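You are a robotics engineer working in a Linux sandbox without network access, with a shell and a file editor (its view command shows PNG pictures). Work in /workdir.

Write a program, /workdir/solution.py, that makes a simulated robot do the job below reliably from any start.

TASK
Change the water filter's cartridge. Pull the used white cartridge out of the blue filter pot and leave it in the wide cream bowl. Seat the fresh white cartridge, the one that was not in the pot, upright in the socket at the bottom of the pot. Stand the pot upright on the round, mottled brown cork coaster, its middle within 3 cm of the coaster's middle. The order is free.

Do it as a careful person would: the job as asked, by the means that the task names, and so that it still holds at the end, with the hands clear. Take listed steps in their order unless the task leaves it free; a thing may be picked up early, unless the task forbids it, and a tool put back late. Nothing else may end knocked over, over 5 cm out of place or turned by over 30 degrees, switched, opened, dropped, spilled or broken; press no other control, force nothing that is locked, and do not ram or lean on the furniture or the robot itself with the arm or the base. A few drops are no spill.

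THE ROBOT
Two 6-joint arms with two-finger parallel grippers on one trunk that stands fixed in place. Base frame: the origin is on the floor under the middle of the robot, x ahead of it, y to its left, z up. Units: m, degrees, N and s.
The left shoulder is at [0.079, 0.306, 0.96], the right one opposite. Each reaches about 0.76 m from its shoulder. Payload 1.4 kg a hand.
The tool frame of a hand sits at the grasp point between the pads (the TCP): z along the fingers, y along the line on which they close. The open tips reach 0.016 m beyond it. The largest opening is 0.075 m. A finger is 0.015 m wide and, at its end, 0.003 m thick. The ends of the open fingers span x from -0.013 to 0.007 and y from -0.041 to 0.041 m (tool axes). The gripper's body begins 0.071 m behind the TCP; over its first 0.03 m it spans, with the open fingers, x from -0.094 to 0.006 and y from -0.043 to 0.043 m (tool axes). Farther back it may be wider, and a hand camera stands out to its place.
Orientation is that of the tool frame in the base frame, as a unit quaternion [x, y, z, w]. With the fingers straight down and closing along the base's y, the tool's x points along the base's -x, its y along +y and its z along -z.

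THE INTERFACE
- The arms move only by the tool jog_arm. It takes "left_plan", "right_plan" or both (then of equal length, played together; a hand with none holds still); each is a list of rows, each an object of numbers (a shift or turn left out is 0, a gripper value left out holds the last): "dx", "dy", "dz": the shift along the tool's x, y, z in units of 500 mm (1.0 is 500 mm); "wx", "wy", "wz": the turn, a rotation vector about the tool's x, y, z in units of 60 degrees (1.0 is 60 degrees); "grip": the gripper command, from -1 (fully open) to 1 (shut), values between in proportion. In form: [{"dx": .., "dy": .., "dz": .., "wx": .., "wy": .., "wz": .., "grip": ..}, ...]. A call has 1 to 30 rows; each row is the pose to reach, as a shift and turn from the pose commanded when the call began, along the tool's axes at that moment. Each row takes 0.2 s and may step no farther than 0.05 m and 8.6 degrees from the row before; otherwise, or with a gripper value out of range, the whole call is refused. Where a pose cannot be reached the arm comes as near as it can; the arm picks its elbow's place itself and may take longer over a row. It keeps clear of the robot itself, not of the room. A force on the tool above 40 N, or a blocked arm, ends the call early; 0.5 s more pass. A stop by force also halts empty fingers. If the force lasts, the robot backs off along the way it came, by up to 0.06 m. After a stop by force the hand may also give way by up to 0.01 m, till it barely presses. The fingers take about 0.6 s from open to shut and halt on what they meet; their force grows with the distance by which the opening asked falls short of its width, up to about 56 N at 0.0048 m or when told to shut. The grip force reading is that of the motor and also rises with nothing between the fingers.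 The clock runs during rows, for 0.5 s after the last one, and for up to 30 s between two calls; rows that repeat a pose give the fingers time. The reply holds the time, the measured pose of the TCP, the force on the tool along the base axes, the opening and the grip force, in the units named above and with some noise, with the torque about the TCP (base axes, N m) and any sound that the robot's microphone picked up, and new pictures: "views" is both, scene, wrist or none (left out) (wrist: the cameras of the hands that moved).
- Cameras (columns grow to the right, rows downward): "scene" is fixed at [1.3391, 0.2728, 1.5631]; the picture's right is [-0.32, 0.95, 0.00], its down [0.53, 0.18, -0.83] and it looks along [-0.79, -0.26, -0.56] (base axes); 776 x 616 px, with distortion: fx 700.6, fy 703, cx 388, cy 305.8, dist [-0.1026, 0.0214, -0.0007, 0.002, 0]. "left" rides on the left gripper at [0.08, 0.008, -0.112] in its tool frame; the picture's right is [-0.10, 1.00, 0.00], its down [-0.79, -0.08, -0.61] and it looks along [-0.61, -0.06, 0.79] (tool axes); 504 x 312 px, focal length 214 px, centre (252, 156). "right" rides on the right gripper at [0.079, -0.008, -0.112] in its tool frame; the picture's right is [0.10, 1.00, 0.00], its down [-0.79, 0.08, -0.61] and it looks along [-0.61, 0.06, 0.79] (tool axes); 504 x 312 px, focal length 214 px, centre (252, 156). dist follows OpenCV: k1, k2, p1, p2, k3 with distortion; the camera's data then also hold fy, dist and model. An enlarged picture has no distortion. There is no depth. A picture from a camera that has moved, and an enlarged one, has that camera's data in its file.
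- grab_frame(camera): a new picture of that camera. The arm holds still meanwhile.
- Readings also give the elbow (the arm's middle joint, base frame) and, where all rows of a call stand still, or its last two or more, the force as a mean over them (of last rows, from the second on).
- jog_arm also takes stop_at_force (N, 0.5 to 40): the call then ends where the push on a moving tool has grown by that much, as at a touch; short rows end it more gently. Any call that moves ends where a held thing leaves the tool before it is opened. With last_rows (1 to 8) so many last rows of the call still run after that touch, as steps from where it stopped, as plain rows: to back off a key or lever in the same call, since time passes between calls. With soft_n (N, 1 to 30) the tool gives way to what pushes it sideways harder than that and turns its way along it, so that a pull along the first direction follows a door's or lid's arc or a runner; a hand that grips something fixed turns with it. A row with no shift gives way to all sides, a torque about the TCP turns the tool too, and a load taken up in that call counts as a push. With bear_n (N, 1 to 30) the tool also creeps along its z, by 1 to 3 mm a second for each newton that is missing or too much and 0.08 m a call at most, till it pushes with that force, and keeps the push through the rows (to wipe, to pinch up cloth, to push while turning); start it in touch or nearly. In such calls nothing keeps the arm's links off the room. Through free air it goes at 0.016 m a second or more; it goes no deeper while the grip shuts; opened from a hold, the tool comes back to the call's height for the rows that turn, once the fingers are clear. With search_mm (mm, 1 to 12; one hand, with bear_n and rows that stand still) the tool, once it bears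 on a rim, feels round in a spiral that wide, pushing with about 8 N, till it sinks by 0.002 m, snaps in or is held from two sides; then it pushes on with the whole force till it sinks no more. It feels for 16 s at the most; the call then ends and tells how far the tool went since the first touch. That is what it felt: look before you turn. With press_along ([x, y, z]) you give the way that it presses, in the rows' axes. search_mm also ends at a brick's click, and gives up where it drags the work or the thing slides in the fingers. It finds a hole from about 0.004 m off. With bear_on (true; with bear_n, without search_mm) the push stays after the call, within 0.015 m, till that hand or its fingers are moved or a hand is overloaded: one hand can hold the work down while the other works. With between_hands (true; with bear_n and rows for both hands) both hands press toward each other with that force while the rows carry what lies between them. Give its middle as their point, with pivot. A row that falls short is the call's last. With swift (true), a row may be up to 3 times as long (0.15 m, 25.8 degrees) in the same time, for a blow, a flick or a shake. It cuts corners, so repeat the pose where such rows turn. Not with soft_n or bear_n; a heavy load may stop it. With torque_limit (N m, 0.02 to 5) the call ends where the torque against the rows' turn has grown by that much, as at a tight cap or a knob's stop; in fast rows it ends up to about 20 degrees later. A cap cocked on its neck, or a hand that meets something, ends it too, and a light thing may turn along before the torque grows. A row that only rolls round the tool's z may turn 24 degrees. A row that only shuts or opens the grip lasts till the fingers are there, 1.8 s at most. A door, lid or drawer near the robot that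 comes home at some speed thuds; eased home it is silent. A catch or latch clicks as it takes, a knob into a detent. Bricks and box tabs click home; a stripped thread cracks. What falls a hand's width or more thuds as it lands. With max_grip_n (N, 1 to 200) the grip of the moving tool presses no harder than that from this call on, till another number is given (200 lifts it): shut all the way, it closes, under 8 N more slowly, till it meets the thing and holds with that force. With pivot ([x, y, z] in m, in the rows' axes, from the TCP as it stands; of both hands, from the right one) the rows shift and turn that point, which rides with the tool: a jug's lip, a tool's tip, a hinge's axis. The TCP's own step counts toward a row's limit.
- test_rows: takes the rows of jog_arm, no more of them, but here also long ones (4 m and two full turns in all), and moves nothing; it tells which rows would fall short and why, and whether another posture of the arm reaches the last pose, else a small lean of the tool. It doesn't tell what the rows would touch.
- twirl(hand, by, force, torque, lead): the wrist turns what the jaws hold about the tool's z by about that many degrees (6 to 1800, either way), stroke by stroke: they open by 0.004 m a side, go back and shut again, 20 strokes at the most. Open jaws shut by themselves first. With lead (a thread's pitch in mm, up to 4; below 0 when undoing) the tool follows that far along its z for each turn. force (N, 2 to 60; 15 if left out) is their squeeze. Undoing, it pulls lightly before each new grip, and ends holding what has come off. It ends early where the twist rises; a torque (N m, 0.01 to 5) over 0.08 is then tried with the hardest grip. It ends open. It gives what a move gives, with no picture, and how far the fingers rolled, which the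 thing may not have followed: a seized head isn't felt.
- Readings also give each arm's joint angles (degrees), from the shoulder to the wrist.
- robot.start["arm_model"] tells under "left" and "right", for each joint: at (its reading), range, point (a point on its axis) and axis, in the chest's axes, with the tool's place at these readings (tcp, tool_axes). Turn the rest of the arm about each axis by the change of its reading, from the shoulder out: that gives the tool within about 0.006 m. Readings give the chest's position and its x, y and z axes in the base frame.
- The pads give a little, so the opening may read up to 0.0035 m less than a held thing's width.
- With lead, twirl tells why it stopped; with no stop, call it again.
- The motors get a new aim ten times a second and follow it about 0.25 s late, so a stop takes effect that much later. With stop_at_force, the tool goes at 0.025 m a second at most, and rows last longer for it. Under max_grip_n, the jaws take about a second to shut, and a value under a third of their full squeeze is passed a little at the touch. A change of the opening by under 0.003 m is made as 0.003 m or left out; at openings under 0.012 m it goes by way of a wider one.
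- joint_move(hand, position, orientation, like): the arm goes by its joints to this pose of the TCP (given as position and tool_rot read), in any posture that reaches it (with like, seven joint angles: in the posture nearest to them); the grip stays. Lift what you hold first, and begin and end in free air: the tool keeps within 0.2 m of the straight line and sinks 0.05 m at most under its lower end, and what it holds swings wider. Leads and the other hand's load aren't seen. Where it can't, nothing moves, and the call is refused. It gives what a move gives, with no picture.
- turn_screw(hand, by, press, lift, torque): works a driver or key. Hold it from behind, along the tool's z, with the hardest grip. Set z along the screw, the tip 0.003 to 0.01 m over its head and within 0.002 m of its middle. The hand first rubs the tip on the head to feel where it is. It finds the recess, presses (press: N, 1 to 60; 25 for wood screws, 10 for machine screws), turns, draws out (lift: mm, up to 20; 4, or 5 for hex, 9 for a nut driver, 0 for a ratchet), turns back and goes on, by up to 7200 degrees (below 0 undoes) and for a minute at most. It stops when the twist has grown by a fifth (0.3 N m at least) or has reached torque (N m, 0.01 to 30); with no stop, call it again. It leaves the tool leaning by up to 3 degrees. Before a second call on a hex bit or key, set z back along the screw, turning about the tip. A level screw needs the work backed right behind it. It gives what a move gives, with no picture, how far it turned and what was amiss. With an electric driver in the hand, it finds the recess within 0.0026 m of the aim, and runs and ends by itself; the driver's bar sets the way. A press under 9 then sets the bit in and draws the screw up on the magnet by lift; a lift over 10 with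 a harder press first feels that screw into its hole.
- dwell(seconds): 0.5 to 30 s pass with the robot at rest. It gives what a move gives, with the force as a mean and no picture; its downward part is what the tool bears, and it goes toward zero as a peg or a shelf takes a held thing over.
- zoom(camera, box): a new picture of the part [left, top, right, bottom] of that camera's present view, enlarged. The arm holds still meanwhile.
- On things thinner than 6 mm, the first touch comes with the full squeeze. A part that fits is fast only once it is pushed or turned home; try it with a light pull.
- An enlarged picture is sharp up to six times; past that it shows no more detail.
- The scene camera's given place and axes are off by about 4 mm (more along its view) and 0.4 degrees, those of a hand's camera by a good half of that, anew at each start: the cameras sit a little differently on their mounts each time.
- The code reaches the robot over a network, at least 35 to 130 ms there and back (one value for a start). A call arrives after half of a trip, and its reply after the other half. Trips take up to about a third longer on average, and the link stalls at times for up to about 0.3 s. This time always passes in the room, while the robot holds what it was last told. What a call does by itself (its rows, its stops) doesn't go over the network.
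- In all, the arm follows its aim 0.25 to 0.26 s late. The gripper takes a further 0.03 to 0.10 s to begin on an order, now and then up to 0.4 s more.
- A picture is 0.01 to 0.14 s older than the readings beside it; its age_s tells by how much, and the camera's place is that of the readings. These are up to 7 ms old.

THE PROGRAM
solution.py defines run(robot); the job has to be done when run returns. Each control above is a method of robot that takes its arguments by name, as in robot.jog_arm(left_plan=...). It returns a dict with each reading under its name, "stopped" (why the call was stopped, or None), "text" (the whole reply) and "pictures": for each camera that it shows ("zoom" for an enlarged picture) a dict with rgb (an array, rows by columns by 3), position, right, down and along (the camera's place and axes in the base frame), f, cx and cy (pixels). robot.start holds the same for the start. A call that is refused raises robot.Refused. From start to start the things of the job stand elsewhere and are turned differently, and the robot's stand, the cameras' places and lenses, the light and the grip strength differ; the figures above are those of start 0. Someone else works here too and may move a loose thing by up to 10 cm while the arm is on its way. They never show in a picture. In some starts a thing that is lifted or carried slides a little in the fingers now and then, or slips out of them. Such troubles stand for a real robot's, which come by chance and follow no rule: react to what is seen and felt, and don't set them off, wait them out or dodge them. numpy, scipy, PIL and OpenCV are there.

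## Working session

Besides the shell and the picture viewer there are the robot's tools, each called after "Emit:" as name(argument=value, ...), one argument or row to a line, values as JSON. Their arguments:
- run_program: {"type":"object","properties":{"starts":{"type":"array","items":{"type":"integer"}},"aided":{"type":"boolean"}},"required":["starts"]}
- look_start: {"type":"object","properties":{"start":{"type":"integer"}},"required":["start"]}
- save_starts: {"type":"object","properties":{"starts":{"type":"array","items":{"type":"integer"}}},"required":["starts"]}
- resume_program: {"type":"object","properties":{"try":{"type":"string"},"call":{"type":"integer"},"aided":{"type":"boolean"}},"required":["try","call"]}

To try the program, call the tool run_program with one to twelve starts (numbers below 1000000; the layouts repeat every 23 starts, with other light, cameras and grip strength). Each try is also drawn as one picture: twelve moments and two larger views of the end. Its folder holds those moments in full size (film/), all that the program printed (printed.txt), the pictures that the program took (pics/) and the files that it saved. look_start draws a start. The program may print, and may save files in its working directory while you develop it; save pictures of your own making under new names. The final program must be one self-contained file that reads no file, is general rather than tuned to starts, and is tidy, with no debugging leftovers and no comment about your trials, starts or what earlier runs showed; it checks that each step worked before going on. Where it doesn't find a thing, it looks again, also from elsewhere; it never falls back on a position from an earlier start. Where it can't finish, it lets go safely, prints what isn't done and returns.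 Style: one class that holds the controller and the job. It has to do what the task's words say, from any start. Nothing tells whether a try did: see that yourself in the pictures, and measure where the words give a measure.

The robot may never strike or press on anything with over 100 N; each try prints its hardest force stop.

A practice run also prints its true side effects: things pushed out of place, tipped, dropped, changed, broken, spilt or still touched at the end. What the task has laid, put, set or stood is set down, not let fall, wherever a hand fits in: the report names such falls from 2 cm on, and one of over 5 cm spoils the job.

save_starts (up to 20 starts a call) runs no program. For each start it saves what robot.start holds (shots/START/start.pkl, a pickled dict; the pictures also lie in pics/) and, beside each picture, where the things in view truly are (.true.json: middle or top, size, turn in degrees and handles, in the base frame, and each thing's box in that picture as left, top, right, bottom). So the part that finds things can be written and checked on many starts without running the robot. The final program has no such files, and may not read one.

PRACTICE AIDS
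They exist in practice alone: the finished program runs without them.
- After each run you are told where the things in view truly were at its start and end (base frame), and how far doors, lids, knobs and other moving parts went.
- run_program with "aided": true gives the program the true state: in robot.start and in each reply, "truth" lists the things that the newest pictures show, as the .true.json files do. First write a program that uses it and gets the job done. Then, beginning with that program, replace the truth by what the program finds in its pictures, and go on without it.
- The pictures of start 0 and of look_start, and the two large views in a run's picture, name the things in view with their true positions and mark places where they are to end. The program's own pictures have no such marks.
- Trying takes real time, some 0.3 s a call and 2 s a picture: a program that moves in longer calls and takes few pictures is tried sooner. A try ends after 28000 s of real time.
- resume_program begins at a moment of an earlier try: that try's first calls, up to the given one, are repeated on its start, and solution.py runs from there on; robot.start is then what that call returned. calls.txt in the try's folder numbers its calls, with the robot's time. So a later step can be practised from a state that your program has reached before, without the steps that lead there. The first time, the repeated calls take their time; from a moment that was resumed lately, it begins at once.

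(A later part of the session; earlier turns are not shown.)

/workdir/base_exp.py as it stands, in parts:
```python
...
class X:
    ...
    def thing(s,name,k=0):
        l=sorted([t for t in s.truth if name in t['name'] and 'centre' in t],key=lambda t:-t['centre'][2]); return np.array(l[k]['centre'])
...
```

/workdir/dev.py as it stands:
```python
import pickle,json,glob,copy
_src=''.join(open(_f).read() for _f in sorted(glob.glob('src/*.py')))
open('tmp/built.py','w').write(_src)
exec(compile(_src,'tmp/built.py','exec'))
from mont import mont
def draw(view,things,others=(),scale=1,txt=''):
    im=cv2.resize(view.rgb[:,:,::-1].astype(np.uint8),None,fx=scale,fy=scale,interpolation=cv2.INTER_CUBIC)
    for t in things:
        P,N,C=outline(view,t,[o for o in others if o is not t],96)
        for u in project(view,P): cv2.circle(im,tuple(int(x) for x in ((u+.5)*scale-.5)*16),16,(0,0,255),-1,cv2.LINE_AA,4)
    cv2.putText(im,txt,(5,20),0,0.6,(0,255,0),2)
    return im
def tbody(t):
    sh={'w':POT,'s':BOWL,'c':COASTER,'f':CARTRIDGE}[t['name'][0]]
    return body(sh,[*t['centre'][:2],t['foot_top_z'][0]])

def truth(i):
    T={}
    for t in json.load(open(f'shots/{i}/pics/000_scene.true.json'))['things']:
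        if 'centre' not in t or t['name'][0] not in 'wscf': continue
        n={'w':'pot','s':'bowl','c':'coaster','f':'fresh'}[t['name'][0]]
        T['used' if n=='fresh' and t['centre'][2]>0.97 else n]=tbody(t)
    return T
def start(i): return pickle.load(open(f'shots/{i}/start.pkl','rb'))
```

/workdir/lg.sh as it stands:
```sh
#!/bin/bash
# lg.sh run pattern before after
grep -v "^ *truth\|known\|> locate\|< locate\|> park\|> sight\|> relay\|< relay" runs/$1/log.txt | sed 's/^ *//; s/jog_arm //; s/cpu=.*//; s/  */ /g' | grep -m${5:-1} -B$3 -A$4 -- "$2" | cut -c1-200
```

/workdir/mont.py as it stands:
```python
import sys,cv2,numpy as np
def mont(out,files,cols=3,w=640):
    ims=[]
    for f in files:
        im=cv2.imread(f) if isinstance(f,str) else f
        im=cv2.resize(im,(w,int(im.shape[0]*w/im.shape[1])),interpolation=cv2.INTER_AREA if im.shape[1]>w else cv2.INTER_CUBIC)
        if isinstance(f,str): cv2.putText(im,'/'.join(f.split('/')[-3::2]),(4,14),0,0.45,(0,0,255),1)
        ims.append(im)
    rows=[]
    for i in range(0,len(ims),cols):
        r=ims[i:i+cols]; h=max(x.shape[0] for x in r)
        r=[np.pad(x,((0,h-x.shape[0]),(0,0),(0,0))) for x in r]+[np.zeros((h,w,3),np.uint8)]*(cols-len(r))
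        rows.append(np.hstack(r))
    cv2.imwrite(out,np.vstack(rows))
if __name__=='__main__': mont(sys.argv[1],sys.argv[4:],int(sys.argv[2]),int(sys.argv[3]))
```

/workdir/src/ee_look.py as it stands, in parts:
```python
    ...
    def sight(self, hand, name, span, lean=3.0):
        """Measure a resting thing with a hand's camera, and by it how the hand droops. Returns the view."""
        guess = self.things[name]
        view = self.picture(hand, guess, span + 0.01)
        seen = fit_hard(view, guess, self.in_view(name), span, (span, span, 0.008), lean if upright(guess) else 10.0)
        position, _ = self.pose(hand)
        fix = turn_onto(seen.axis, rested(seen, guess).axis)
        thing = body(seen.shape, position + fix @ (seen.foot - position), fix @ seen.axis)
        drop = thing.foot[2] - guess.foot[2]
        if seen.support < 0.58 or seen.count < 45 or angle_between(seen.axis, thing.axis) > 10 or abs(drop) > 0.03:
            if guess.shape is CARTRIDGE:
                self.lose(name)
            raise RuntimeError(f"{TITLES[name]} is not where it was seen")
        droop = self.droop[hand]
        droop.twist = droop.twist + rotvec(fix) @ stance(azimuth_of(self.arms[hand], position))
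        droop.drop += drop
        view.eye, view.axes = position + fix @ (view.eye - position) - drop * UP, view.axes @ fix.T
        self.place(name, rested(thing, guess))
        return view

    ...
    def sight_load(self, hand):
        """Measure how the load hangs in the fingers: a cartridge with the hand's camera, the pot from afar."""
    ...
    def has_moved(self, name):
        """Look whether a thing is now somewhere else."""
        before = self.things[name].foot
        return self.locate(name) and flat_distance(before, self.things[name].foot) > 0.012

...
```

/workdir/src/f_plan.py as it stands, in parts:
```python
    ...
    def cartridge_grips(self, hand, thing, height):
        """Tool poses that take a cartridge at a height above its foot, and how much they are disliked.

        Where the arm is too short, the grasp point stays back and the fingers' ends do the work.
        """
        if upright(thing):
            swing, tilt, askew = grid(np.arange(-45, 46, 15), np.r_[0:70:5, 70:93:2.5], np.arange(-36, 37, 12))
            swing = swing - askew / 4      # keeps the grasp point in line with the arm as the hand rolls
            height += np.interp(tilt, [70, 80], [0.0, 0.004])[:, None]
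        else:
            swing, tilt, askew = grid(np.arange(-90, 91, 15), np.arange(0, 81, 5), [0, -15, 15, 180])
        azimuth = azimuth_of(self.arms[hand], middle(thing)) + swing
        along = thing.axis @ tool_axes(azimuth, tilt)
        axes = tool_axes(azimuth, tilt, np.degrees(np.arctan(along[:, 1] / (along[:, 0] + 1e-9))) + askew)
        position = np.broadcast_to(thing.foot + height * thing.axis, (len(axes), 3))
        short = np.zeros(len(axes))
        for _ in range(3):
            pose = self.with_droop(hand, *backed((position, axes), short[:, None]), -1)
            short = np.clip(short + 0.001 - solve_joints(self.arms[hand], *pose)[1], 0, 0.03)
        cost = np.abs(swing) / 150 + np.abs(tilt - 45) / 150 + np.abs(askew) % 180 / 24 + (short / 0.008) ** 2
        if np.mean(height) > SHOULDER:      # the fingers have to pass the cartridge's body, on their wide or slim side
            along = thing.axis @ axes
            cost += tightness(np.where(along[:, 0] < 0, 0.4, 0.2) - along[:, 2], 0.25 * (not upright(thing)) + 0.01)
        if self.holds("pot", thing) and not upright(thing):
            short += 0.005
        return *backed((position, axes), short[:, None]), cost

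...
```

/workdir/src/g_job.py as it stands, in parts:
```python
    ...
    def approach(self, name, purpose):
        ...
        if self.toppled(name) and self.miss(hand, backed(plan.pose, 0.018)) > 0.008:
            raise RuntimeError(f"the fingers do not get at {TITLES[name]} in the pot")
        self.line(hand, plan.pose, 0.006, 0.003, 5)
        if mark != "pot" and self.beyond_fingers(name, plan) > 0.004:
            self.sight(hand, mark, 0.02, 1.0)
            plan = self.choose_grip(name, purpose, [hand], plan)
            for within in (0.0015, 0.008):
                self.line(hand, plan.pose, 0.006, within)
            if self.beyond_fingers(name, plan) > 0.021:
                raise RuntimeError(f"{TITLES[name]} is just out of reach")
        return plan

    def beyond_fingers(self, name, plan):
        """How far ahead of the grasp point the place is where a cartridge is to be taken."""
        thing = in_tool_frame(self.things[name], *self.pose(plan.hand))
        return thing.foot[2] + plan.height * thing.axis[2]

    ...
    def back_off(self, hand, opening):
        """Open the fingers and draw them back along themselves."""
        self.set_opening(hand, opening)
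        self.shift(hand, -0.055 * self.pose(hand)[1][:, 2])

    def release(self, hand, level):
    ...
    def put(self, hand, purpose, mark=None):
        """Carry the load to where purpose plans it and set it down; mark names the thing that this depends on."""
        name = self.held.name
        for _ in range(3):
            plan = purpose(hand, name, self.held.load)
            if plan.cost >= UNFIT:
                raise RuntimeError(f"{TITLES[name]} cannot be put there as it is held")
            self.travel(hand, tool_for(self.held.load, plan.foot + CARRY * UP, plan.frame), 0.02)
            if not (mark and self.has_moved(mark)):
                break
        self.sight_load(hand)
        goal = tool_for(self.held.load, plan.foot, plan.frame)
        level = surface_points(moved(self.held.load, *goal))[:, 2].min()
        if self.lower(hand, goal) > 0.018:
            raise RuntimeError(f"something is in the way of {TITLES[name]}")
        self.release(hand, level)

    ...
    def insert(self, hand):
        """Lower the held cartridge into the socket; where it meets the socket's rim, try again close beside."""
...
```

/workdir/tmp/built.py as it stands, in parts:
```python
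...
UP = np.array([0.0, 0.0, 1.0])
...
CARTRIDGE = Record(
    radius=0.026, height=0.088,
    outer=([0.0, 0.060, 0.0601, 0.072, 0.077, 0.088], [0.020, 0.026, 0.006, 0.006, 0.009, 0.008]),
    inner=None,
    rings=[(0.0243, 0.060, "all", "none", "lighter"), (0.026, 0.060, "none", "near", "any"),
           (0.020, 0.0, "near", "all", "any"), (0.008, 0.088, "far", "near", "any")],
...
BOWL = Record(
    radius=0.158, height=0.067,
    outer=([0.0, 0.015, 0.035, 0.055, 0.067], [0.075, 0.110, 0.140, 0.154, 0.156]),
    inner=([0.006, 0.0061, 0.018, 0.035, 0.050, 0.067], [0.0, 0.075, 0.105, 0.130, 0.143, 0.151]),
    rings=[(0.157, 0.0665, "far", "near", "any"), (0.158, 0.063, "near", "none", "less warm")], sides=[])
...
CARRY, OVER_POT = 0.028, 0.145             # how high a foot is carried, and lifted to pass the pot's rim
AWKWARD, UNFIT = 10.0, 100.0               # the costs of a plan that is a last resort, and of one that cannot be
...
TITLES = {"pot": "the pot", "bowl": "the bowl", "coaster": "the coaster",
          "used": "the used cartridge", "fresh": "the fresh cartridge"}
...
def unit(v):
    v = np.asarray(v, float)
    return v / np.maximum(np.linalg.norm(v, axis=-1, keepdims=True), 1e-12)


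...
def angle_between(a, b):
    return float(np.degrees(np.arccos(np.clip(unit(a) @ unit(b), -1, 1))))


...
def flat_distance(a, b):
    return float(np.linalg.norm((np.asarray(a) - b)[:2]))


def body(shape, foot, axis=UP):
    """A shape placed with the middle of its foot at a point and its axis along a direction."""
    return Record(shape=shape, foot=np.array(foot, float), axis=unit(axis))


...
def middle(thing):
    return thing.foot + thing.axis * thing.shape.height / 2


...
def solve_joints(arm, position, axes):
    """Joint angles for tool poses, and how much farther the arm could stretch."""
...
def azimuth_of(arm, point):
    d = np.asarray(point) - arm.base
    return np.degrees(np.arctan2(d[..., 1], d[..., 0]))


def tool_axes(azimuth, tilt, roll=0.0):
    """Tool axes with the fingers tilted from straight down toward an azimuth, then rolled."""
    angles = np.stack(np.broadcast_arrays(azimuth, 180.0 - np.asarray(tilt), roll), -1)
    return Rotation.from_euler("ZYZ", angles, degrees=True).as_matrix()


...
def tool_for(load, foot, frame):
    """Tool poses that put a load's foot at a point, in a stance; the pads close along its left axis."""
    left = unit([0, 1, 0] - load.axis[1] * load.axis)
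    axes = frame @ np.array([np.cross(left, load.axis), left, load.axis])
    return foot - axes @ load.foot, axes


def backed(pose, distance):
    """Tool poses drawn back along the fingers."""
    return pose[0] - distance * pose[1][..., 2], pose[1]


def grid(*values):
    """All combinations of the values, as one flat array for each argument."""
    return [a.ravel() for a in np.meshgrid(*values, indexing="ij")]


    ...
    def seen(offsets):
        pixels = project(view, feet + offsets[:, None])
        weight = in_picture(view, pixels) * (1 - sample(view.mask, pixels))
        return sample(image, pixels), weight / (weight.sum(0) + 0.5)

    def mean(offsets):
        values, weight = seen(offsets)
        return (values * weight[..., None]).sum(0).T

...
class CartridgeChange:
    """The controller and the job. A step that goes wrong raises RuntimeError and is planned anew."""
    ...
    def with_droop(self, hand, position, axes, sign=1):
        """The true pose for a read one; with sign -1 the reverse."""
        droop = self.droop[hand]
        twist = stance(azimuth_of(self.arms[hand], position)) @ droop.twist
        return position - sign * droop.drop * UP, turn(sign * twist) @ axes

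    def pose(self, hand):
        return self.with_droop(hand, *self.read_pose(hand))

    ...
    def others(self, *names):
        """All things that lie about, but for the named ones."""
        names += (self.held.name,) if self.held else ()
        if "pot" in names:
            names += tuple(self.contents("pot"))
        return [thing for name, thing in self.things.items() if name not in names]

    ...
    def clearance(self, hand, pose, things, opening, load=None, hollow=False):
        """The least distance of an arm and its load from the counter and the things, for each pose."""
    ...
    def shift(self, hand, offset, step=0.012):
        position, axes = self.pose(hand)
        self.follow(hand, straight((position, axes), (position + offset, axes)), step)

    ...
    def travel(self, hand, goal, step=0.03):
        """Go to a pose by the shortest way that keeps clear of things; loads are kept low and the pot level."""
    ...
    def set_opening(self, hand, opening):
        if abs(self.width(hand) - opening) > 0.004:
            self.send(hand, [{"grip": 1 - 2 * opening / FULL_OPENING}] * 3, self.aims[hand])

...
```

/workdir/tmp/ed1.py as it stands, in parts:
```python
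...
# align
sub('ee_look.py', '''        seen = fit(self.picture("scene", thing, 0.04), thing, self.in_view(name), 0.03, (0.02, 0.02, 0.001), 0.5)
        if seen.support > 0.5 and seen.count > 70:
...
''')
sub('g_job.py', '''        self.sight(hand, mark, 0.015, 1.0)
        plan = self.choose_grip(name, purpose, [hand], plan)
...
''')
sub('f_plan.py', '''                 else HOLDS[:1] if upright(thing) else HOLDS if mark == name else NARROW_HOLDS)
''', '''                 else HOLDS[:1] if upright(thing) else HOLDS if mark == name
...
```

```bash
cd /workdir && ./lg.sh 026_start15 "fingers shut" 36 1 1 | cut -c1-175; ./lg.sh 026_start4 "is out of reach" 14 1 1 | cut -c1-175
```

```text
fit[46] used d=[ 2.4324 2.8422 -6.6084] lean=0.9 sup=0.95 n=197
fit[47] used d=[ 2.7581 5.9827 -7.6242] lean=1.0 sup=0.98 n=147
< survey [] 
> seat_fresh
> plan_relay fresh plan_socket 15.8422
< plan_relay <[ 0.49 -0.06 0.914] [0. 0. 1.]> 
> carry fresh f
> pick fresh f
> approach fresh f
> choose_grip fresh f
< choose_grip {cost=3.7619, hand=right, pose=([ 0.8037 -0.1434 1.0006] z=[ 0.9302 0.3566 -0.0872]), height=0.0820, opening=0.0400} 
#144 right n=3 t=211.7 p=[0.3061, -0.414, 1.1117] F=[-1.1, 2.4, -3.3] w=0.0403 g=0.0 
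> travel right ([ 0.6911 -0.1848 1.0906] z=[ 0.8458 0.3256 -0.4226])
#145 right n=19 t=216.2 p=[0.6898, -0.1878, 1.0829] F=[4.0, -0.4, 3.7] w=0.0403 g=0.0 
fit[48] used d=[ 6.8546 2.1416 -0.4114] lean=0.6 sup=0.83 n=137
< sight view drop=-14.1 twist=[-1.0253 -4.3183 0. ] thing=<[ 0.8187 -0.1395 0.914 ] [0. 0. 1.]> 
> choose_grip fresh f ['right']
< choose_grip {cost=6.0869, hand=right, pose=([ 0.8116 -0.1422 1. ] z=[0.9339 0.3575 0. ]), height=0.0820, opening=0.0400} 
> travel right ([ 0.7742 -0.1566 1. ] z=[0.9339 0.3575 0. ]) 0.0200
#147 right n=10 t=219.3 p=[0.7729, -0.1589, 0.9888] F=[-4.7, -1.1, 1.1] w=0.0403 g=0.0 
fit[49] used d=[ 4.3487 -2.6919 -2.6745] lean=0.8 sup=0.88 n=125
< sight view drop=-17.4 twist=[-0.6454 -3.6483 0. ] thing=<[ 0.8219 -0.1418 0.914 ] [0. 0. 1.]> 
> choose_grip fresh f ['right'] {cost=6.0869, hand=right, pose=([ 0.8116 -0.1422 1. ] z=[0.9339 0.3575 0. ]), height=0.0820, opening=0.0400}
< choose_grip {cost=6.1578, hand=right, pose=([ 0.8136 -0.1449 1. ] z=[0.9352 0.3541 0. ]), height=0.0820, opening=0.0400} 
#149 right n=7 t=221.7 p=[0.7978, -0.1517, 0.985] F=[-15.1, -2.9, 0.5] w=0.0403 g=0.2 
#150 right n=17 t=225.6 p=[0.8154, -0.1438, 0.9828] F=[6.8, 0.6, 0.6] w=0.0403 g=0.0 
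fit[50] used d=[10.9874 1.8647 2.2741] lean=0.1 sup=0.85 n=126
< sight view drop=-15.1 twist=[-0.727 -3.5719 0. ] thing=<[ 0.8328 -0.1401 0.914 ] [0. 0. 1.]> 
> choose_grip fresh f ['right'] {cost=6.1578, hand=right, pose=([ 0.8136 -0.1449 1. ] z=[0.9352 0.3541 0. ]), height=0.0820, opening=0.0400}
< choose_grip {cost=11.2039, hand=right, pose=([ 0.8139 -0.1472 1. ] z=[0.9355 0.3534 0. ]), height=0.0820, opening=0.0400} 
#152 right n=7 t=228.0 p=[0.8118, -0.146, 0.9815] F=[-8.8, -2.0, -0.8] w=0.0403 g=0.0 
#153 right n=7 t=230.0 p=[0.8137, -0.1465, 0.9856] F=[3.1, 1.2, 0.4] w=0.0403 g=0.1 
< approach {cost=11.2039, hand=right, pose=([ 0.8139 -0.1472 1. ] z=[0.9355 0.3534 0. ]), height=0.0820, opening=0.0400} 
#154 right n=3 t=231.5 p=[0.8146, -0.1461, 0.9816] F=[3.2, 1.0, -0.7] w=0.0 g=41.4 
#155 right n=3 t=232.8 p=[0.8144, -0.1461, 0.9932] F=[-6.2, -2.2, 1.3] w=0.04 g=0.0 
#156 right n=12 t=235.8 p=[0.7611, -0.1498, 1.0708] F=[-4.3, 0.4, 5.8] w=0.04 g=0.1 
! pick: RuntimeError('the fingers shut to 0.000 m, not on the fresh cartridge')
! carry: RuntimeError('the fingers shut to 0.000 m, not on the fresh cartridge')
> approach fresh f
> choose_grip fresh f
< choose_grip {cost=2.5421, hand=right, pose=([0.7537 0.0059 1. ] z=[ 0.8373 0.5398 -0.0872]), height=0.0820, opening=0.0400} 
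> travel right ([ 0.601 -0.0894 1.11 ] z=[ 0.6871 0.446 -0.5735])
#93 right n=18 t=126.8 p=[0.5996, -0.0941, 1.1166] F=[-6.7, -2.7, -3.8] w=0.0395 g=0.0 
fit[30] used d=[-3.1204 -1.0165 -4.1831] lean=1.7 sup=0.92 n=191
< sight view drop=3.4 twist=[-3.288 -1.6229 0. ] thing=<[0.7564 0.0066 0.914 ] [0. 0. 1.]> 
> choose_grip fresh f ['right']
< choose_grip {cost=3.0809, hand=right, pose=([0.7564 0.0066 1. ] z=[ 0.8376 0.5392 -0.0872]), height=0.0820, opening=0.0400} 
> travel right ([ 0.7228 -0.015 1.0035] z=[ 0.8376 0.5392 -0.0872]) 0.0200
#95 right n=13 t=130.3 p=[0.7207, -0.0185, 1.0114] F=[-6.6, -3.2, -0.9] w=0.0395 g=0.1 
fit[31] used d=[ -6.2372 -17.0253 6.106 ] lean=0.9 sup=0.44 n=122
< sight view drop=4.9 twist=[-2.6524 -1.0051 0. ] thing=<[ 0.7319 -0.0391 0.914 ] [0. 0. 1.]> 
> choose_grip fresh f ['right'] {cost=3.0809, hand=right, pose=([0.7564 0.0066 1. ] z=[ 0.8376 0.5392 -0.0872]), height=0.0820, opening=0.0400}
! choose_grip: RuntimeError('the fresh cartridge is out of reach')
! approach: RuntimeError('the fresh cartridge is out of reach')
```

```bash
cd /workdir && sed -n 560,700p runs/026_start38/log.txt | grep -v "known\|> locate\|< locate" | sed 's/^ *//; s/jog_arm //; s/cpu=.*//; s/  */ /g' | grep -v "^truth \(water\|cork\)" | cut -c1-150 | tail -75; grep -A22 "fit\[31\]" runs/026_start4/log.txt | sed 's/^ *//' | cut -c1-150
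```

```text
< choose_grip {cost=7.5922, hand=left, pose=([ 0.5566 -0.1327 1.01 ] z=[ 0.8152 -0.3961 -0.4226]), height=0.0770, opening=0.0300} 
> travel left ([ 0.524 -0.1169 1.0269] z=[ 0.8152 -0.3961 -0.4226]) 0.0200
#204 left n=28 t=343.1 p=[0.5191, -0.1186, 1.0415] F=[-6.5, 8.3, -3.5] w=0.0303 g=0.0 
> sight left pot 0.0150 1.0000
fit[63] pot d=[ 1.8148 -0.0332 -0.671 ] lean=0.5 sup=0.84 n=52
< sight view drop=12.9 twist=[-0.0566 2.9675 0. ] thing=<[ 0.5299 -0.1084 0.914 ] [0. 0. 1.]> 
> sight_content view used
fit[64] used d=[0. 0. 0.] lean=0.0 sup=0.00 n=0
> choose_grip used plan_bowl ['left'] {cost=7.5922, hand=left, pose=([ 0.5566 -0.1327 1.01 ] z=[ 0.8152 -0.3961 -0.4226]), height=0.0770, opening=0.03
< choose_grip {cost=7.5292, hand=left, pose=([ 0.559 -0.1349 1.01 ] z=[ 0.8151 -0.3962 -0.4226]), height=0.0770, opening=0.0300} 
#206 left n=6 t=345.5 p=[0.5436, -0.127, 1.029] F=[-4.5, 4.4, -1.2] w=0.0303 g=0.0 
#207 left n=7 t=347.5 p=[0.5598, -0.1329, 1.0228] F=[-6.1, 5.5, -1.7] w=0.0303 g=0.1 
< approach {cost=7.5292, hand=left, pose=([ 0.559 -0.1349 1.01 ] z=[ 0.8151 -0.3962 -0.4226]), height=0.0770, opening=0.0300} 
#208 left n=3 t=348.9 p=[0.5611, -0.1315, 1.0237] F=[-6.7, 6.6, -0.2] w=0.0159 g=57.9 
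> lift left
#209 left n=6 t=350.8 p=[0.5603, -0.131, 1.0351] F=[-6.1, 5.5, -3.8] w=0.0159 g=58.1 
#210 left n=7 t=352.8 p=[0.5518, -0.1209, 1.0479] F=[1.3, -2.0, 0.8] w=0.0159 g=57.5 
#211 left n=3 t=354.0 p=[0.547, -0.1165, 1.0592] F=[5.1, -5.1, 2.0] w=0.0159 g=57.9 
#212 left n=11 t=356.8 p=[0.5453, -0.1137, 1.1469] F=[-5.0, 5.8, -5.0] w=0.0159 g=58.4 
#213 left n=3 t=358.1 p=[0.5474, -0.1149, 1.132] F=[-0.4, -0.4, -0.1] w=0.0159 g=57.7 
> sight_load left
fit[65] used d=[-6.1075 7.3295 6.7544] lean=9.9 sup=0.30 n=120
< sight_load None load=<[ 0.07 0. -0.0264] [-0.9123 -0. 0.4095]> knob=[-4.7711 0. 7.1592] world=<[ 0.502 -0.0957 1.0627] [ 0.646 -0.2762 0.7116]> 
truth filter cartridge [0.539, -0.104, 1.083] [1.031, 1.135] {'tilt': 49}
< pick left load=<[ 0.07 0. -0.0264] [-0.9123 -0. 0.4095]> knob=[-4.7711 0. 7.1592] world=<[ 0.502 -0.0957 1.0627] [ 0.646 -0.2762 0.7116]> 
> put left plan_bowl bowl
> travel left ([0.7436 0.1726 1.0173] z=[ 0.9091 0.0527 -0.4132]) 0.0200
#215 left n=30 t=365.3 p=[0.7058, 0.097, 1.0761] F=[-8.5, 3.5, -3.3] w=0.0159 g=58.5 
#216 left n=12 t=368.4 p=[0.7413, 0.1677, 1.0245] F=[-6.4, 2.4, -1.4] w=0.0156 g=58.5 
#217 left n=7 t=370.4 p=[0.7451, 0.1716, 1.032] F=[-8.7, 2.5, -3.7] w=0.0156 g=57.7 
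> has_moved bowl
fit[66] bowl d=[ 0.7626 1.6382 -1.6383] lean=0.2 sup=0.98 n=81
< has_moved False 
> sight_load left
fit[67] used d=[ 1.5571 11.9337 -0.0038] lean=5.9 sup=0.88 n=89
< sight_load None load=<[ 0.0809 0.0047 -0.0243] [-0.8737 -0.0584 0.483 ]> knob=[ 9.2413 -0.0634 15.3169] world=<[0.7094 0.2476 1.0087] [ 0.584 -0.811
truth filter cartridge [0.737, 0.209, 1.012] [0.974, 1.049] {'tilt': 89}
> lower left ([0.7379 0.1603 0.9968] z=[ 0.9316 -0.0148 -0.3631])
#220 left n=8 t=373.4 p=[0.7391, 0.1652, 1.0066] F=[8.9, -2.8, 0.1] w=0.0153 g=58.0 
#221 left n=6 t=375.2 p=[0.7387, 0.1608, 1.0222] F=[6.4, -3.1, 0.0] w=0.0153 g=57.7 
#222 left n=3 t=376.4 p=[0.7378, 0.1597, 1.0198] F=[9.2, -3.2, 0.4] w=0.0153 g=57.9 
#223 left n=3 t=377.7 p=[0.7376, 0.1599, 1.0161] F=[-1.5, 0.6, -1.9] w=0.0153 g=57.8 
#224 left n=3 t=378.9 p=[0.7384, 0.1597, 1.0163] F=[6.1, -1.5, 0.1] w=0.0153 g=58.1 
#225 left n=3 t=380.1 p=[0.7372, 0.1605, 1.0091] F=[5.3, -1.2, -1.5] w=0.0153 g=58.0 
#226 left n=3 t=381.3 p=[0.7371, 0.1601, 1.0082] F=[2.8, -1.5, -1.1] w=0.0153 g=57.6 
#227 left n=3 t=382.5 p=[0.7372, 0.1604, 1.0035] F=[5.2, -2.0, -0.5] w=0.0153 g=57.9 
#228 left n=3 t=383.7 p=[0.738, 0.1606, 1.0029] F=[1.9, -1.0, -0.1] w=0.0153 g=58.1 
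#229 left n=3 t=384.9 p=[0.7383, 0.1611, 1.0013] F=[-8.3, 3.1, -1.0] w=0.0153 g=58.2 
#230 left n=3 t=386.2 p=[0.738, 0.1595, 1.0011] F=[-0.3, -0.6, -0.1] w=0.0153 g=57.9 
#231 left n=3 t=387.4 p=[0.7381, 0.1594, 1.0] F=[-13.2, 4.4, -2.7] w=0.0153 g=58.5 
#232 left n=3 t=388.6 p=[0.7386, 0.1595, 0.9998] F=[2.2, -0.1, 2.1] w=0.0153 g=58.1 
#233 left n=3 t=389.8 p=[0.7393, 0.1595, 0.9975] F=[-0.8, 0.1, 0.7] w=0.0153 g=58.1 
< lower -0.0122 
> release left 0.9601
#234 left n=5 t=391.5 p=[0.7398, 0.1586, 0.9988] F=[6.6, -2.4, 2.9] w=0.0153 g=57.6 
#235 left n=3 t=393.7 p=[0.7397, 0.1584, 0.999] F=[0.1, 0.1, 0.0] w=0.0402 g=0.1 
#236 left n=8 t=395.9 p=[0.6942, 0.1626, 1.0083] F=[10.0, -1.7, -0.9] w=0.0402 g=0.2 
> recover
#237 left n=3 t=398.2 p=[0.6958, 0.1636, 1.01] F=[-0.1, 0.4, -1.1] w=0.0453 g=0.1 
#238 left n=8 t=400.4 p=[0.6372, 0.1625, 1.0228] F=[4.1, -1.1, -1.5] w=0.0453 g=0.0 
> park left False
> travel left ([0.3047 0.4142 1.13 ] z=[ 0.5826 0.2717 -0.766 ])
#239 left n=18 t=404.8 p=[0.3051, 0.4153, 1.1397] F=[-1.2, -2.3, -4.1] w=0.0453 g=0.0 
> park right False
> survey
fit[68] pot d=[6.9939 3.2491 1.4018] lean=0.2 sup=0.84 n=220
fit[69] bowl d=[-54.0296 4.7112 -2.1552] lean=0.2 sup=1.00 n=76
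fit[70] coaster d=[ 0.508 4.4733 -5.0379] lean=0.2 sup=0.97 n=74
fit[71] used d=[ 3.5254 4.5559 -7.0437] lean=0.6 sup=0.91 n=189
fit[72] used d=[-9.0912 -3.4147 -0.8991] lean=1.9 sup=0.16 n=191
fit[73] used d=[ 0.9883 4.5027 -4.5632] lean=0.8 sup=0.96 n=181
< survey [] 
truth filter cartridge [0.737, 0.181, 0.945] [0.911, 0.978] {'tilt': 84}
truth stoneware fruit bowl [0.752, 0.142, 0.948] [0.914, 0.981] {'tilt': 0}
truth filter cartridge' [0.808, -0.14, 0.958] [0.914, 1.002] {'tilt': 0}
fit[31] used d=[ -6.2372 -17.0253   6.106 ] lean=0.9 sup=0.44 n=122
< sight view drop=4.9 twist=[-2.6524 -1.0051  0.    ] thing=<[ 0.7319 -0.0391  0.914 ] [0. 0. 1.]> cpu=0.4
truth filter cartridge' [0.717, -0.065, 0.958] [0.914, 1.002] {'tilt': 0}
> choose_grip fresh f ['right'] {cost=3.0809, hand=right, pose=([0.7564 0.0066 1.    ] z=[ 0.8376  0.5392 -0.0872]), height=0.0820, opening=0.0400}
! choose_grip: RuntimeError('the fresh cartridge is out of reach')
! approach: RuntimeError('the fresh cartridge is out of reach')
! pick: RuntimeError('the fresh cartridge is out of reach')
! carry: RuntimeError('the fresh cartridge is out of reach')
! relay: RuntimeError('the fresh cartridge is out of reach')
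! seat_fresh: RuntimeError('the fresh cartridge is out of reach')
> recover
#97 jog_arm right n=3 t=132.2 p=[0.721, -0.0181, 1.0126] F=[-7.4, -3.8, -0.4] w=0.0445 g=0.1 
#98 jog_arm right n=8 t=134.4 p=[0.6765, -0.0426, 1.0015] F=[5.5, 3.4, -0.1] w=0.0445 g=0.1 
> park left False
> park right False
> travel right ([ 0.3048 -0.4142  1.13  ] z=[ 0.5826 -0.2717 -0.766 ])
#99 jog_arm right n=22 t=139.4 p=[0.3035, -0.4137, 1.1335] F=[-1.1, 2.8, -3.3] w=0.0445 g=0.1 
> survey
> locate pot
fit[32] pot d=[-0.3361  0.2986 -0.3199] lean=0.2 sup=0.83 n=222
< locate True  cpu=0.1
> locate bowl
fit[33] bowl d=[ -5.5688  12.2641 -11.9818] lean=1.1 sup=0.87 n=95
```

```bash
cd /workdir && cat > t22.py <<'EOF'
from dev import *
c=CartridgeChange(Record(start=start(15))); c.things=truth(15)
c.things['fresh']=body(CARTRIDGE,[0.830,-0.139,0.914])
c.droop['right']=Record(drop=-0.015,twist=np.radians([-0.8,-3.6,0]))
hand='right'; arm=c.arms[hand]; thing=c.things['fresh']
print('hinge',arm.hinge,'link',arm.link,'cam',arm.camera.mean(0))
for askew in (0,-24,-36,36,-42,-48,48,-54,-60):
    swing,tilt=grid(np.arange(-20,21,1.),np.arange(75,108,1.))
    az=azimuth_of(arm,middle(thing))+swing
    axes=tool_axes(az,tilt,askew+0*az)
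    pos=np.broadcast_to(thing.foot+0.084*UP,(len(axes),3))
    short=np.zeros(len(axes))
    for _ in range(4):
        short=np.clip(short+0.001-solve_joints(arm,*c.with_droop(hand,*backed((pos,axes),short[:,None]),-1))[1],0,0.05)
    P=backed((pos,axes),short[:,None])
    room=c.clearance(hand,P,[],0.04)
    for need in (0.004,0.010):
        k=np.argmin(short+(room<need))
        print(askew,need,'short %.1f swing %d tilt %d room %.1f'%(short[k]*1e3,swing[k],tilt[k],room[k]*1e3),end=' | ')
    print()
EOF
python3 t22.py; OMP_NUM_THREADS=1 timeout 500 python3 t5.py $(seq 0 22) | cut -c1-200
```

```text
hinge [-4.40244138e-02  1.40363255e-05 -1.66228258e-01] link 0.0740076360842667 cam [ 0.08764592 -0.00864815 -0.12337268]
0 0.004 short 42.5 swing 0 tilt 81 room 6.4 | 0 0.01 short 45.7 swing 0 tilt 80 room 10.2 | 
-24 0.004 short 31.6 swing 5 tilt 84 room 4.5 | -24 0.01 short 36.9 swing 5 tilt 82 room 11.1 | 
-36 0.004 short 22.6 swing 8 tilt 87 room 6.2 | -36 0.01 short 26.7 swing 8 tilt 85 room 11.9 | 
36 0.004 short 29.1 swing -7 tilt 84 room 4.8 | 36 0.01 short 34.1 swing -7 tilt 82 room 11.3 | 
-42 0.004 short 16.3 swing 9 tilt 90 room 5.1 | -42 0.01 short 19.4 swing 9 tilt 88 room 10.2 | 
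-48 0.004 short 11.5 swing 10 tilt 93 room 5.7 | -48 0.01 short 13.7 swing 10 tilt 91 room 10.4 | 
48 0.004 short 18.1 swing -10 tilt 88 room 4.2 | 48 0.01 short 23.6 swing -10 tilt 85 room 12.4 | 
-54 0.004 short 7.7 swing 12 tilt 97 room 5.4 | -54 0.01 short 9.6 swing 11 tilt 94 room 11.9 | 
-60 0.004 short 6.6 swing 12 tilt 100 room 8.2 | -60 0.01 short 6.7 swing 12 tilt 99 room 10.3 | 
 0 pot r 0.00 r0.51 t45 sw-0 ro-0 o40 | used now 1.86 later l 1.23 r0.41 t50 sw0 ro0 o40 rho0.045 lean18 | fresh r 0.93 r0.67 t60 sw0 ro0 o40 1s
 1 pot l 0.00 r0.48 t45 sw-1 ro-0 o40 | used now 0.66 later l 0.66 r0.33 t50 sw0 ro0 o40 rho0.030 lean11 | fresh l 0.39 r0.64 t55 sw0 ro0 o40 1s
 2 pot l 0.00 r0.50 t45 sw-0 ro-0 o40 | used now 0.38 later l 0.37 r0.39 t45 sw0 ro0 o40 rho0.045 lean5 | fresh r 0.32 r0.52 t50 sw0 ro0 o40 1s
 3 pot l 0.07 r0.60 t50 sw-1 ro0 o40 | used now 1.50 later l 0.67 r0.42 t50 sw0 ro0 o40 rho0.030 lean11 | fresh r 1.05 r0.66 t60 sw-0 ro0 o40 1s
 4 pot r 0.33 r0.62 t55 sw-16 ro0 o40 | used now 99.00 later l 0.31 r0.43 t45 sw-0 ro0 o40 rho0.045 lean5 | fresh r 9.56 r0.74 t75 sw-9 ro35 o40 via [0.65 0.1 ]r 2.60 r0.76 t85 sw9 ro-36 o40 then l 0.
 5 pot l 0.00 r0.53 t45 sw0 ro0 o40 | used now 0.49 later l 0.12 r0.29 t45 sw0 ro0 o40 rho0.015 lean5 | fresh r 2.08 r0.70 t65 sw-0 ro0 o40 via [0.41 0.02]r 0.17 r0.70 t70 sw0 ro0 o40 then l 0.00 r0.4
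 6 pot l 0.07 r0.59 t50 sw1 ro-0 o40 | used now 1.47 later l 0.72 r0.47 t50 sw0 ro0 o40 rho0.030 lean11 | fresh r 1.44 r0.67 t60 sw0 ro0 o40 via [ 0.53 -0.06]r 0.13 r0.67 t65 sw0 ro0 o40 then l 0.01 r
 7 pot l 0.00 r0.51 t45 sw-0 ro0 o40 | used now 0.78 later l 0.77 r0.43 t50 sw-0 ro0 o40 rho0.045 lean11 | fresh r 0.59 r0.61 t55 sw0 ro0 o40 1s
 8 pot l 0.00 r0.52 t45 sw-0 ro-0 o40 | used now 1.32 later l 1.17 r0.36 t50 sw0 ro-0 o40 rho0.060 lean11 | fresh r 2.49 r0.72 t72 sw0 ro0 o40 via [0.53 0.02]r 0.20 r0.72 t75 sw0 ro0 o40 then l 0.00 r
 9 pot l 0.00 r0.54 t45 sw0 ro0 o40 | used now 1.24 later l 1.04 r0.42 t50 sw0 ro-0 o40 rho0.060 lean11 | fresh r 1.25 r0.59 t60 sw0 ro0 o40 1s
10 pot r 0.00 r0.43 t45 sw2 ro0 o40 | used now 0.56 later r 0.56 r0.35 t45 sw0 ro0 o40 rho0.045 lean11 | fresh r 0.88 r0.67 t60 sw-0 ro0 o40 1s
11 pot r 0.38 r0.55 t55 sw-0 ro0 o40 | used now 3.51 later l 0.54 r0.46 t45 sw0 ro0 o40 rho0.030 lean11 | fresh r 1.41 r0.61 t60 sw-0 ro0 o40 via [ 0.53 -0.06]r 0.03 r0.61 t50 sw-0 ro0 o40 then l 0.00
12 pot l 0.00 r0.48 t45 sw-1 ro-0 o40 | used now 0.50 later l 0.47 r0.36 t45 sw0 ro0 o40 rho0.030 lean11 | fresh l 0.39 r0.64 t55 sw0 ro0 o40 1s
13 pot l 0.23 r0.63 t55 sw-1 ro0 o40 | used now 5.62 later l 3.77 r0.48 t50 sw0 ro0 o40 rho0.085 lean31 | fresh l 10.37 r0.74 t75 sw9 ro-35 o40 via [0.57 0.02]r 0.03 r0.61 t50 sw0 ro0 o40 then l 0.12 
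14 pot r 0.00 r0.46 t45 sw-1 ro0 o40 | used now 1.40 later l 0.74 r0.51 t50 sw0 ro-0 o40 rho0.030 lean11 | fresh r 0.24 r0.63 t50 sw0 ro0 o40 1s
15 pot r 0.17 r0.51 t50 sw-0 ro0 o40 | used now 2.73 later l 1.36 r0.49 t50 sw0 ro0 o40 rho0.045 lean18 | fresh r 13.14 r0.74 t75 sw9 ro-35 o40 via [ 0.53 -0.1 ]r 3.07 r0.77 t85 sw9 ro-36 o40 then l 0
16 pot l 0.00 r0.53 t45 sw0 ro0 o40 | used now 1.45 later l 1.25 r0.36 t50 sw-0 ro0 o40 rho0.045 lean18 | fresh r 1.25 r0.65 t60 sw0 ro0 o40 1s
17 pot l 0.00 r0.50 t45 sw-0 ro-0 o40 | used now 0.20 later l 0.02 r0.36 t45 sw0 ro-0 o40 rho0.015 lean0 | fresh r 0.91 r0.67 t60 sw0 ro0 o40 1s
18 pot l 0.00 r0.53 t45 sw-0 ro0 o40 | used now 0.58 later l 0.29 r0.40 t45 sw-0 ro0 o40 rho0.045 lean5 | fresh l 0.73 r0.66 t55 sw0 ro0 o40 1s
19 pot r 0.00 r0.41 t45 sw2 ro0 o40 | used now 1.65 later l 1.54 r0.55 t50 sw-0 ro0 o40 rho0.045 lean17 | fresh r 0.46 r0.65 t55 sw-0 ro0 o40 1s
20 pot l 0.00 r0.51 t45 sw-0 ro0 o40 | used now 0.97 later l 0.92 r0.35 t50 sw0 ro0 o40 rho0.060 lean11 | fresh r 1.12 r0.65 t60 sw0 ro0 o40 1s
21 pot l 0.00 r0.51 t45 sw-0 ro0 o40 | used now 0.86 later l 0.77 r0.35 t50 sw-0 ro0 o40 rho0.045 lean11 | fresh r 1.27 r0.63 t60 sw0 ro0 o40 1s
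22 pot l 0.00 r0.51 t45 sw-0 ro-0 o40 | used now 1.19 later l 1.06 r0.38 t50 sw0 ro0 o40 rho0.060 lean11 | fresh l 1.23 r0.68 t60 sw-0 ro0 o40 1s
```

```bash
cd /workdir && ls runs | grep -E "start(4|27|50)$"; for r in $(ls runs | grep -E "start4$"); do echo $r; grep -A3 "< sight_load" runs/$r/log.txt | grep "sight_load\|truth filter" | sed 's/^ *//; s/  */ /g; s/cpu.*//' | cut -c1-200 | sed -n 1,14p; done | tail -32
```

```text
004_start4
012_start4
013_start4
026_start4
< sight_load None load=<[ 0.0965 -0.0658 0.0628] [-0.8188 -0.0047 -0.574 ]> knob=[ 29.3521 -66.2149 15.7672] world=<[0.4233 0.0736 0.9463] [-0.0043 0.0151 0.9999]> 
truth filter cartridge [0.423, 0.081, 1.009] [0.963, 1.054] {'tilt': 4}
013_start4
< sight_load None load=<[ 0.0963 -0.0657 0.0638] [-0.8207 -0.0014 -0.5714]> knob=[ 28.9578 -65.8095 16.9317] world=<[ 0.6223 -0.0728 0.9394] [0.0303 0.01 0.9995]> 
truth filter cartridge [0.627, -0.054, 0.98] [0.931, 1.03] {'tilt': 12}
< sight_load None load=<[ 0.0963 -0.0657 0.0638] [-0.8207 -0.0014 -0.5714]> knob=[ 28.9578 -65.8095 16.9317] world=<[0.4312 0.0698 0.9469] [-0.0209 0.0384 0.999 ]> 
truth filter cartridge [0.433, 0.09, 0.986] [0.938, 1.034] {'tilt': 8}
< sight_load None load=<[ 0.0963 -0.0657 0.0638] [-0.8207 -0.0014 -0.5714]> knob=[ 28.9578 -65.8095 16.9317] world=<[0.4261 0.0813 0.9645] [ 0.0002 -0.005 1. ]> 
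truth filter cartridge [0.432, 0.102, 1.006] [0.959, 1.053] {'tilt': 7}
< sight_load None load=<[ 0.0963 -0.0657 0.0638] [-0.8207 -0.0014 -0.5714]> knob=[ 28.9578 -65.8095 16.9317] world=<[0.5686 0.0225 0.941 ] [ 0.006 -0.0112 0.9999]> 
truth filter cartridge [0.579, 0.043, 0.985] [0.937, 1.032] {'tilt': 8}
< sight_load None load=<[ 0.0963 -0.0657 0.0638] [-0.8207 -0.0014 -0.5714]> knob=[ 28.9578 -65.8095 16.9317] world=<[0.5528 0.0073 0.9584] [0.0046 0.0032 1. ]> 
truth filter cartridge [0.566, 0.025, 1.002] [0.956, 1.049] {'tilt': 6}
< sight_load None load=<[ 0.0963 -0.0657 0.0638] [-0.8207 -0.0014 -0.5714]> knob=[ 28.9578 -65.8095 16.9317] world=<[0.5697 0.0213 0.9454] [-0.0064 -0.0101 0.9999]> 
truth filter cartridge [0.581, 0.04, 0.99] [0.943, 1.037] {'tilt': 6}
< sight_load None load=<[0.0775 0.0654 0.0802] [-0.7041 0.0015 -0.7101]> knob=[19.7378 65.5689 22.0064] world=<[0.5774 0.0405 0.9418] [-0.0023 -0.0036 1. ]> 
truth filter cartridge [0.576, 0.046, 1.0] [0.954, 1.046] {'tilt': 4}
026_start4
< sight_load None load=<[0.1 0.0573 0.0665] [-0.8234 0.0355 -0.5663]> knob=[32.5031 60.1747 20.0289] world=<[ 0.631 -0.079 0.9321] [0.0254 0.0521 0.9983]> 
truth filter cartridge [0.632, -0.069, 0.995] [0.949, 1.041] {'tilt': 4}
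< sight_load None load=<[0.1011 0.056 0.0745] [-0.7921 0.0578 -0.6076]> knob=[36.1141 60.7239 24.6804] world=<[0.4432 0.07 0.9427] [-0.0881 0.0062 0.9961]> 
truth filter cartridge [0.437, 0.075, 1.007] [0.961, 1.053] {'tilt': 5}
< sight_load None load=<[ 0.062 -0.0009 0.0567] [-0.7187 -0.0077 -0.6952]> knob=[ 3.0293 -1.5567 -0.2943] world=<[0.4308 0.0705 1.0699] [-0.0274 0.0064 0.9996]> 
truth filter cartridge [0.427, 0.081, 1.114] [1.069, 1.159] {'tilt': 2}
< sight_load None load=<[ 0.0616 -0.0012 0.057 ] [-0.7145 -0.0079 -0.6996]> knob=[ 3.0372 -1.8955 -0.3858] world=<[0.6893 0.3149 0.9511] [-0.1076 0.0028 0.9942]> 
truth filter cartridge [0.679, 0.314, 0.993] [0.945, 1.041] {'tilt': 7}
< sight_load None load=<[0.0804 0.0006 0.0253] [-0.9528 -0.0299 -0.3023]> knob=[ 2.3175 -1.8818 0.5596] world=<[ 0.7134 -0.0671 0.935 ] [ 0.0246 -0.0252 0.9994]> 
truth filter cartridge' [0.717, -0.066, 0.978] [0.933, 1.024] {'tilt': 2}
< sight_load None load=<[0.0815 0.0005 0.0246] [-0.9549 -0.027 -0.2958]> knob=[ 3.1788 -1.7506 0.3261] world=<[0.6092 0.0586 0.9372] [0.0053 0.0121 0.9999]> 
truth filter cartridge' [0.612, 0.064, 0.979] [0.935, 1.023] {'tilt': 1}
< sight_load None load=<[ 0.0635 -0.0015 0.0552] [-0.7709 0.0039 -0.6369]> knob=[ 0.3056 -1.1681 2.9297] world=<[0.6179 0.0554 0.9409] [ 0.0133 -0.0029 0.9999]> 
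truth filter cartridge' [0.615, 0.068, 0.985] [0.941, 1.03] {'tilt': 1}grep: runs/004_start4/log.txt: No such file or directory
```

```bash
cd /workdir && for r in runs/*/log.txt; do grep -H -A26 "< approach.*z=\[ *[-0-9.]* *[-0-9.]* *\(-0.0[0-9]*\|0\. *\|-0.1[0-9]*\)\].*height=0.0820" $r | grep "< approach\|g=5\|< sight_load\|truth filter\|^.*! " | head -7; done | sed 's/^runs.//; s/log.txt//; s/  */ /g; s/cpu.*//' | cut -c1-210 | tail -50
```

```text
026_start15/: < approach {cost=11.2039, hand=right, pose=([ 0.8139 -0.1472 1. ] z=[0.9355 0.3534 0. ]), height=0.0820, opening=0.0400} 
026_start15/- ! pick: RuntimeError('the fingers shut to 0.000 m, not on the fresh cartridge')
026_start15/- ! carry: RuntimeError('the fingers shut to 0.000 m, not on the fresh cartridge')
026_start15/- ! relay: RuntimeError('the fingers shut to 0.000 m, not on the fresh cartridge')
026_start15/-! seat_fresh: RuntimeError('the fingers shut to 0.000 m, not on the fresh cartridge')
026_start38/: < approach {cost=11.3655, hand=right, pose=([ 0.8134 -0.1451 1. ] z=[0.9345 0.3559 0. ]), height=0.0820, opening=0.0400} 
026_start38/- ! pick: RuntimeError('the fingers shut to 0.000 m, not on the fresh cartridge')
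026_start38/- ! carry: RuntimeError('the fingers shut to 0.000 m, not on the fresh cartridge')
026_start38/- ! relay: RuntimeError('the fingers shut to 0.000 m, not on the fresh cartridge')
026_start38/-! seat_fresh: RuntimeError('the fingers shut to 0.000 m, not on the fresh cartridge')
```

```bash
cd /workdir && cat > tmp/ed2.py <<'EOF'
import sys; sys.path.insert(0,'tmp'); from sub import sub
sub('f_plan.py', '''np.r_[0:70:5, 70:93:2.5], np.arange(-36, 37, 12))
            swing = swing - askew / 4 ''', '''np.r_[0:70:5, 70:96:2.5], np.arange(-48, 49, 12))
            swing = swing - askew / 4.5 ''')
sub('g_job.py', "self.beyond_fingers(name, plan) > 0.021", "self.beyond_fingers(name, plan) > 0.016")
sub('ee_look.py', '''        if seen.support < 0.58 or seen.count < 45 or angle_between(seen.axis, thing.axis) > 10 or abs(drop) > 0.03:
''', '''        near = abs(drop) < 0.03 and flat_distance(middle(seen), middle(guess)) < 1.5 * span + 0.01
        if seen.support < 0.58 or seen.count < 45 or angle_between(seen.axis, thing.axis) > 10 or not near:
''')
sub('g_job.py', '''        """Open the fingers and draw them back along themselves."""
        self.set_opening(hand, opening)
        self.shift(hand, -0.055 * self.pose(hand)[1][:, 2])
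''', '''        """Open the fingers and draw them back along themselves, and upward where the bowl's rim is in the way."""
        self.set_opening(hand, opening)
        position, axes = self.pose(hand)
        rises, bowl = np.array([0.0, 0.5, 1.5]), [thing for thing in self.others() if thing.shape is BOWL]
        ways = 0.055 * unit(np.outer(rises, UP) - axes[:, 2])
        room = sum(np.minimum(self.clearance(hand, (position + share * ways, np.array([axes] * 3)), bowl, opening), 0.01)
                   for share in (0.5, 1.0))
        self.shift(hand, ways[np.argmax(room - 0.002 * rises)])
''')
sub('g_job.py', '''        name = self.held.name
        for _ in range(3):
            plan = purpose(hand, name, self.held.load)
            if plan.cost >= UNFIT:
                raise RuntimeError(f"{TITLES[name]} cannot be put there as it is held")
            self.travel(hand, tool_for(self.held.load, plan.foot + CARRY * UP, plan.frame), 0.02)
            if not (mark and self.has_moved(mark)):
                break
        self.sight_load(hand)
''', '''        name = self.held.name
        for _ in range(3):
            load = self.held.load
            plan = purpose(hand, name, load)
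            if plan.cost >= UNFIT:
                raise RuntimeError(f"{TITLES[name]} cannot be put there as it is held")
            self.travel(hand, tool_for(load, plan.foot + CARRY * UP, plan.frame), 0.02)
            self.sight_load(hand)
            if not (mark and self.has_moved(mark)) and np.linalg.norm(self.held.load.foot - load.foot) < 0.015:
                break
''')
EOF
python3 tmp/ed2.py; cat tmp/mkstate.py; cat tmp/e_state.py | head -30; grep -n "^> seat_fresh" -B30 runs/026_start15/log.txt | grep "#[0-9]\|seat_fresh" | head -5 | cut -c1-120; cat runs/026_start15/calls.txt | sed -n 95,120p | tr '\n' ';'
```

```text
"""mkstate.py run call [lost names...] : experiment that goes on with the things known before that call"""
import sys, re, os
run, call, lost = sys.argv[1], int(sys.argv[2]), sys.argv[3:]
known = {}; block = False; ground = None
for l in open(f'runs/{run}/log.txt'):
    m = re.match(r"\s*#(\d+) ", l)
    if m and int(m[1]) > call: break
    m = re.search(r"known (\w+) <\[(.*?)\] \[(.*?)\]>", l)
    if m:
        if not block and known and ground is None: ground = dict(known)
        known[m[1]] = ([float(x) for x in m[2].split()], [float(x) for x in m[3].split()])
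    block = bool(m)
open('tmp/e_state.py', 'w').write(f'''
def run(robot):
    me = resumed(robot)
    me.things = {{n: body(SHAPES[n], *v) for n, v in {known!r}.items()}}
    for n, v in {ground!r}.items():
        me.ground += list((np.array(v[0]) + circle(SHAPES[n].outer[1][0], 0.0))[:, :2])
    for n in {lost!r}: me.lose(n)
    try:
        me.run()
    except Exception:
        print(_tb.format_exc()[-900:])
''')
os.system(f'python3 mkexp.py {run} tmp/e_state.py && ./build.sh tmp/exp.py')

def run(robot):
    me = resumed(robot)
    me.things = {n: body(SHAPES[n], *v) for n, v in {'pot': ([0.534, -0.0442, 0.914], [0.0, 0.0, 1.0]), 'bowl': ([0.7686, 0.2695, 0.914], [0.0, 0.0, 1.0]), 'coaster': ([0.4957, 0.1436, 0.914], [0.0, 0.0, 1.0]), 'fresh': ([0.7107, -0.1529, 0.914], [0.0, 0.0, 1.0]), 'used': ([0.534, -0.0442, 0.934], [0.0, 0.0, 1.0])}.items()}
    for n, v in {'pot': ([0.5342, -0.044, 0.914], [0.0, 0.0, 1.0]), 'bowl': ([0.7687, 0.2696, 0.914], [0.0, 0.0, 1.0]), 'coaster': ([0.4957, 0.1436, 0.914], [0.0, 0.0, 1.0]), 'fresh': ([0.7107, -0.1529, 0.914], [0.0, 0.0, 1.0]), 'used': ([0.5342, -0.044, 0.934], [0.0, 0.0, 1.0])}.items():
        me.ground += list((np.array(v[0]) + circle(SHAPES[n].outer[1][0], 0.0))[:, :2])
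    for n in []: me.lose(n)
    me.place("pot", body(POT, [0.51, 0.095, COUNTER_Z]))
    try:
        me.run()
    except Exception:
        print(_tb.format_exc()[-900:])
LIMIT = 250
235-    #91 jog_arm left n=19 t=134.0 p=[0.307, 0.4141, 1.1346] F=[0.5, -1.7, -4.9] w=0.0403 g=0.0 
264:> seat_fresh
311-    #113 jog_arm right n=21 t=171.9 p=[0.3055, -0.4144, 1.1135] F=[-0.7, 2.0, -2.1] w=0.0454 g=0.0 
340:> seat_fresh
385-    #135 jog_arm right n=21 t=206.0 p=[0.307, -0.4143, 1.1107] F=[0.1, 2.5, -2.0] w=0.0454 g=0.2 
95 134.5 s grab_frame;96 134.6 s zoom;97 134.8 s zoom;98 141.4 s jog_arm;99 142.4 s jog_arm;100 142.4 s zoom;101 145.5 s jog_arm;102 145.5 s zoom;103 147.9 s jog_arm;104 151.8 s jog_arm;105 154.6 s jog_arm;106 154.6 s zoom;107 156.9 s jog_arm;108 158.9 s jog_arm;109 160.8 s jog_arm;110 162.8 s jog_arm;111 164.1 s jog_arm;112 167.1 s jog_arm;113 171.9 s jog_arm;114 171.9 s zoom;115 172.1 s zoom;116 172.3 s zoom;117 172.4 s grab_frame;118 172.6 s zoom;119 172.7 s grab_frame;120 173.6 s zoom;
```

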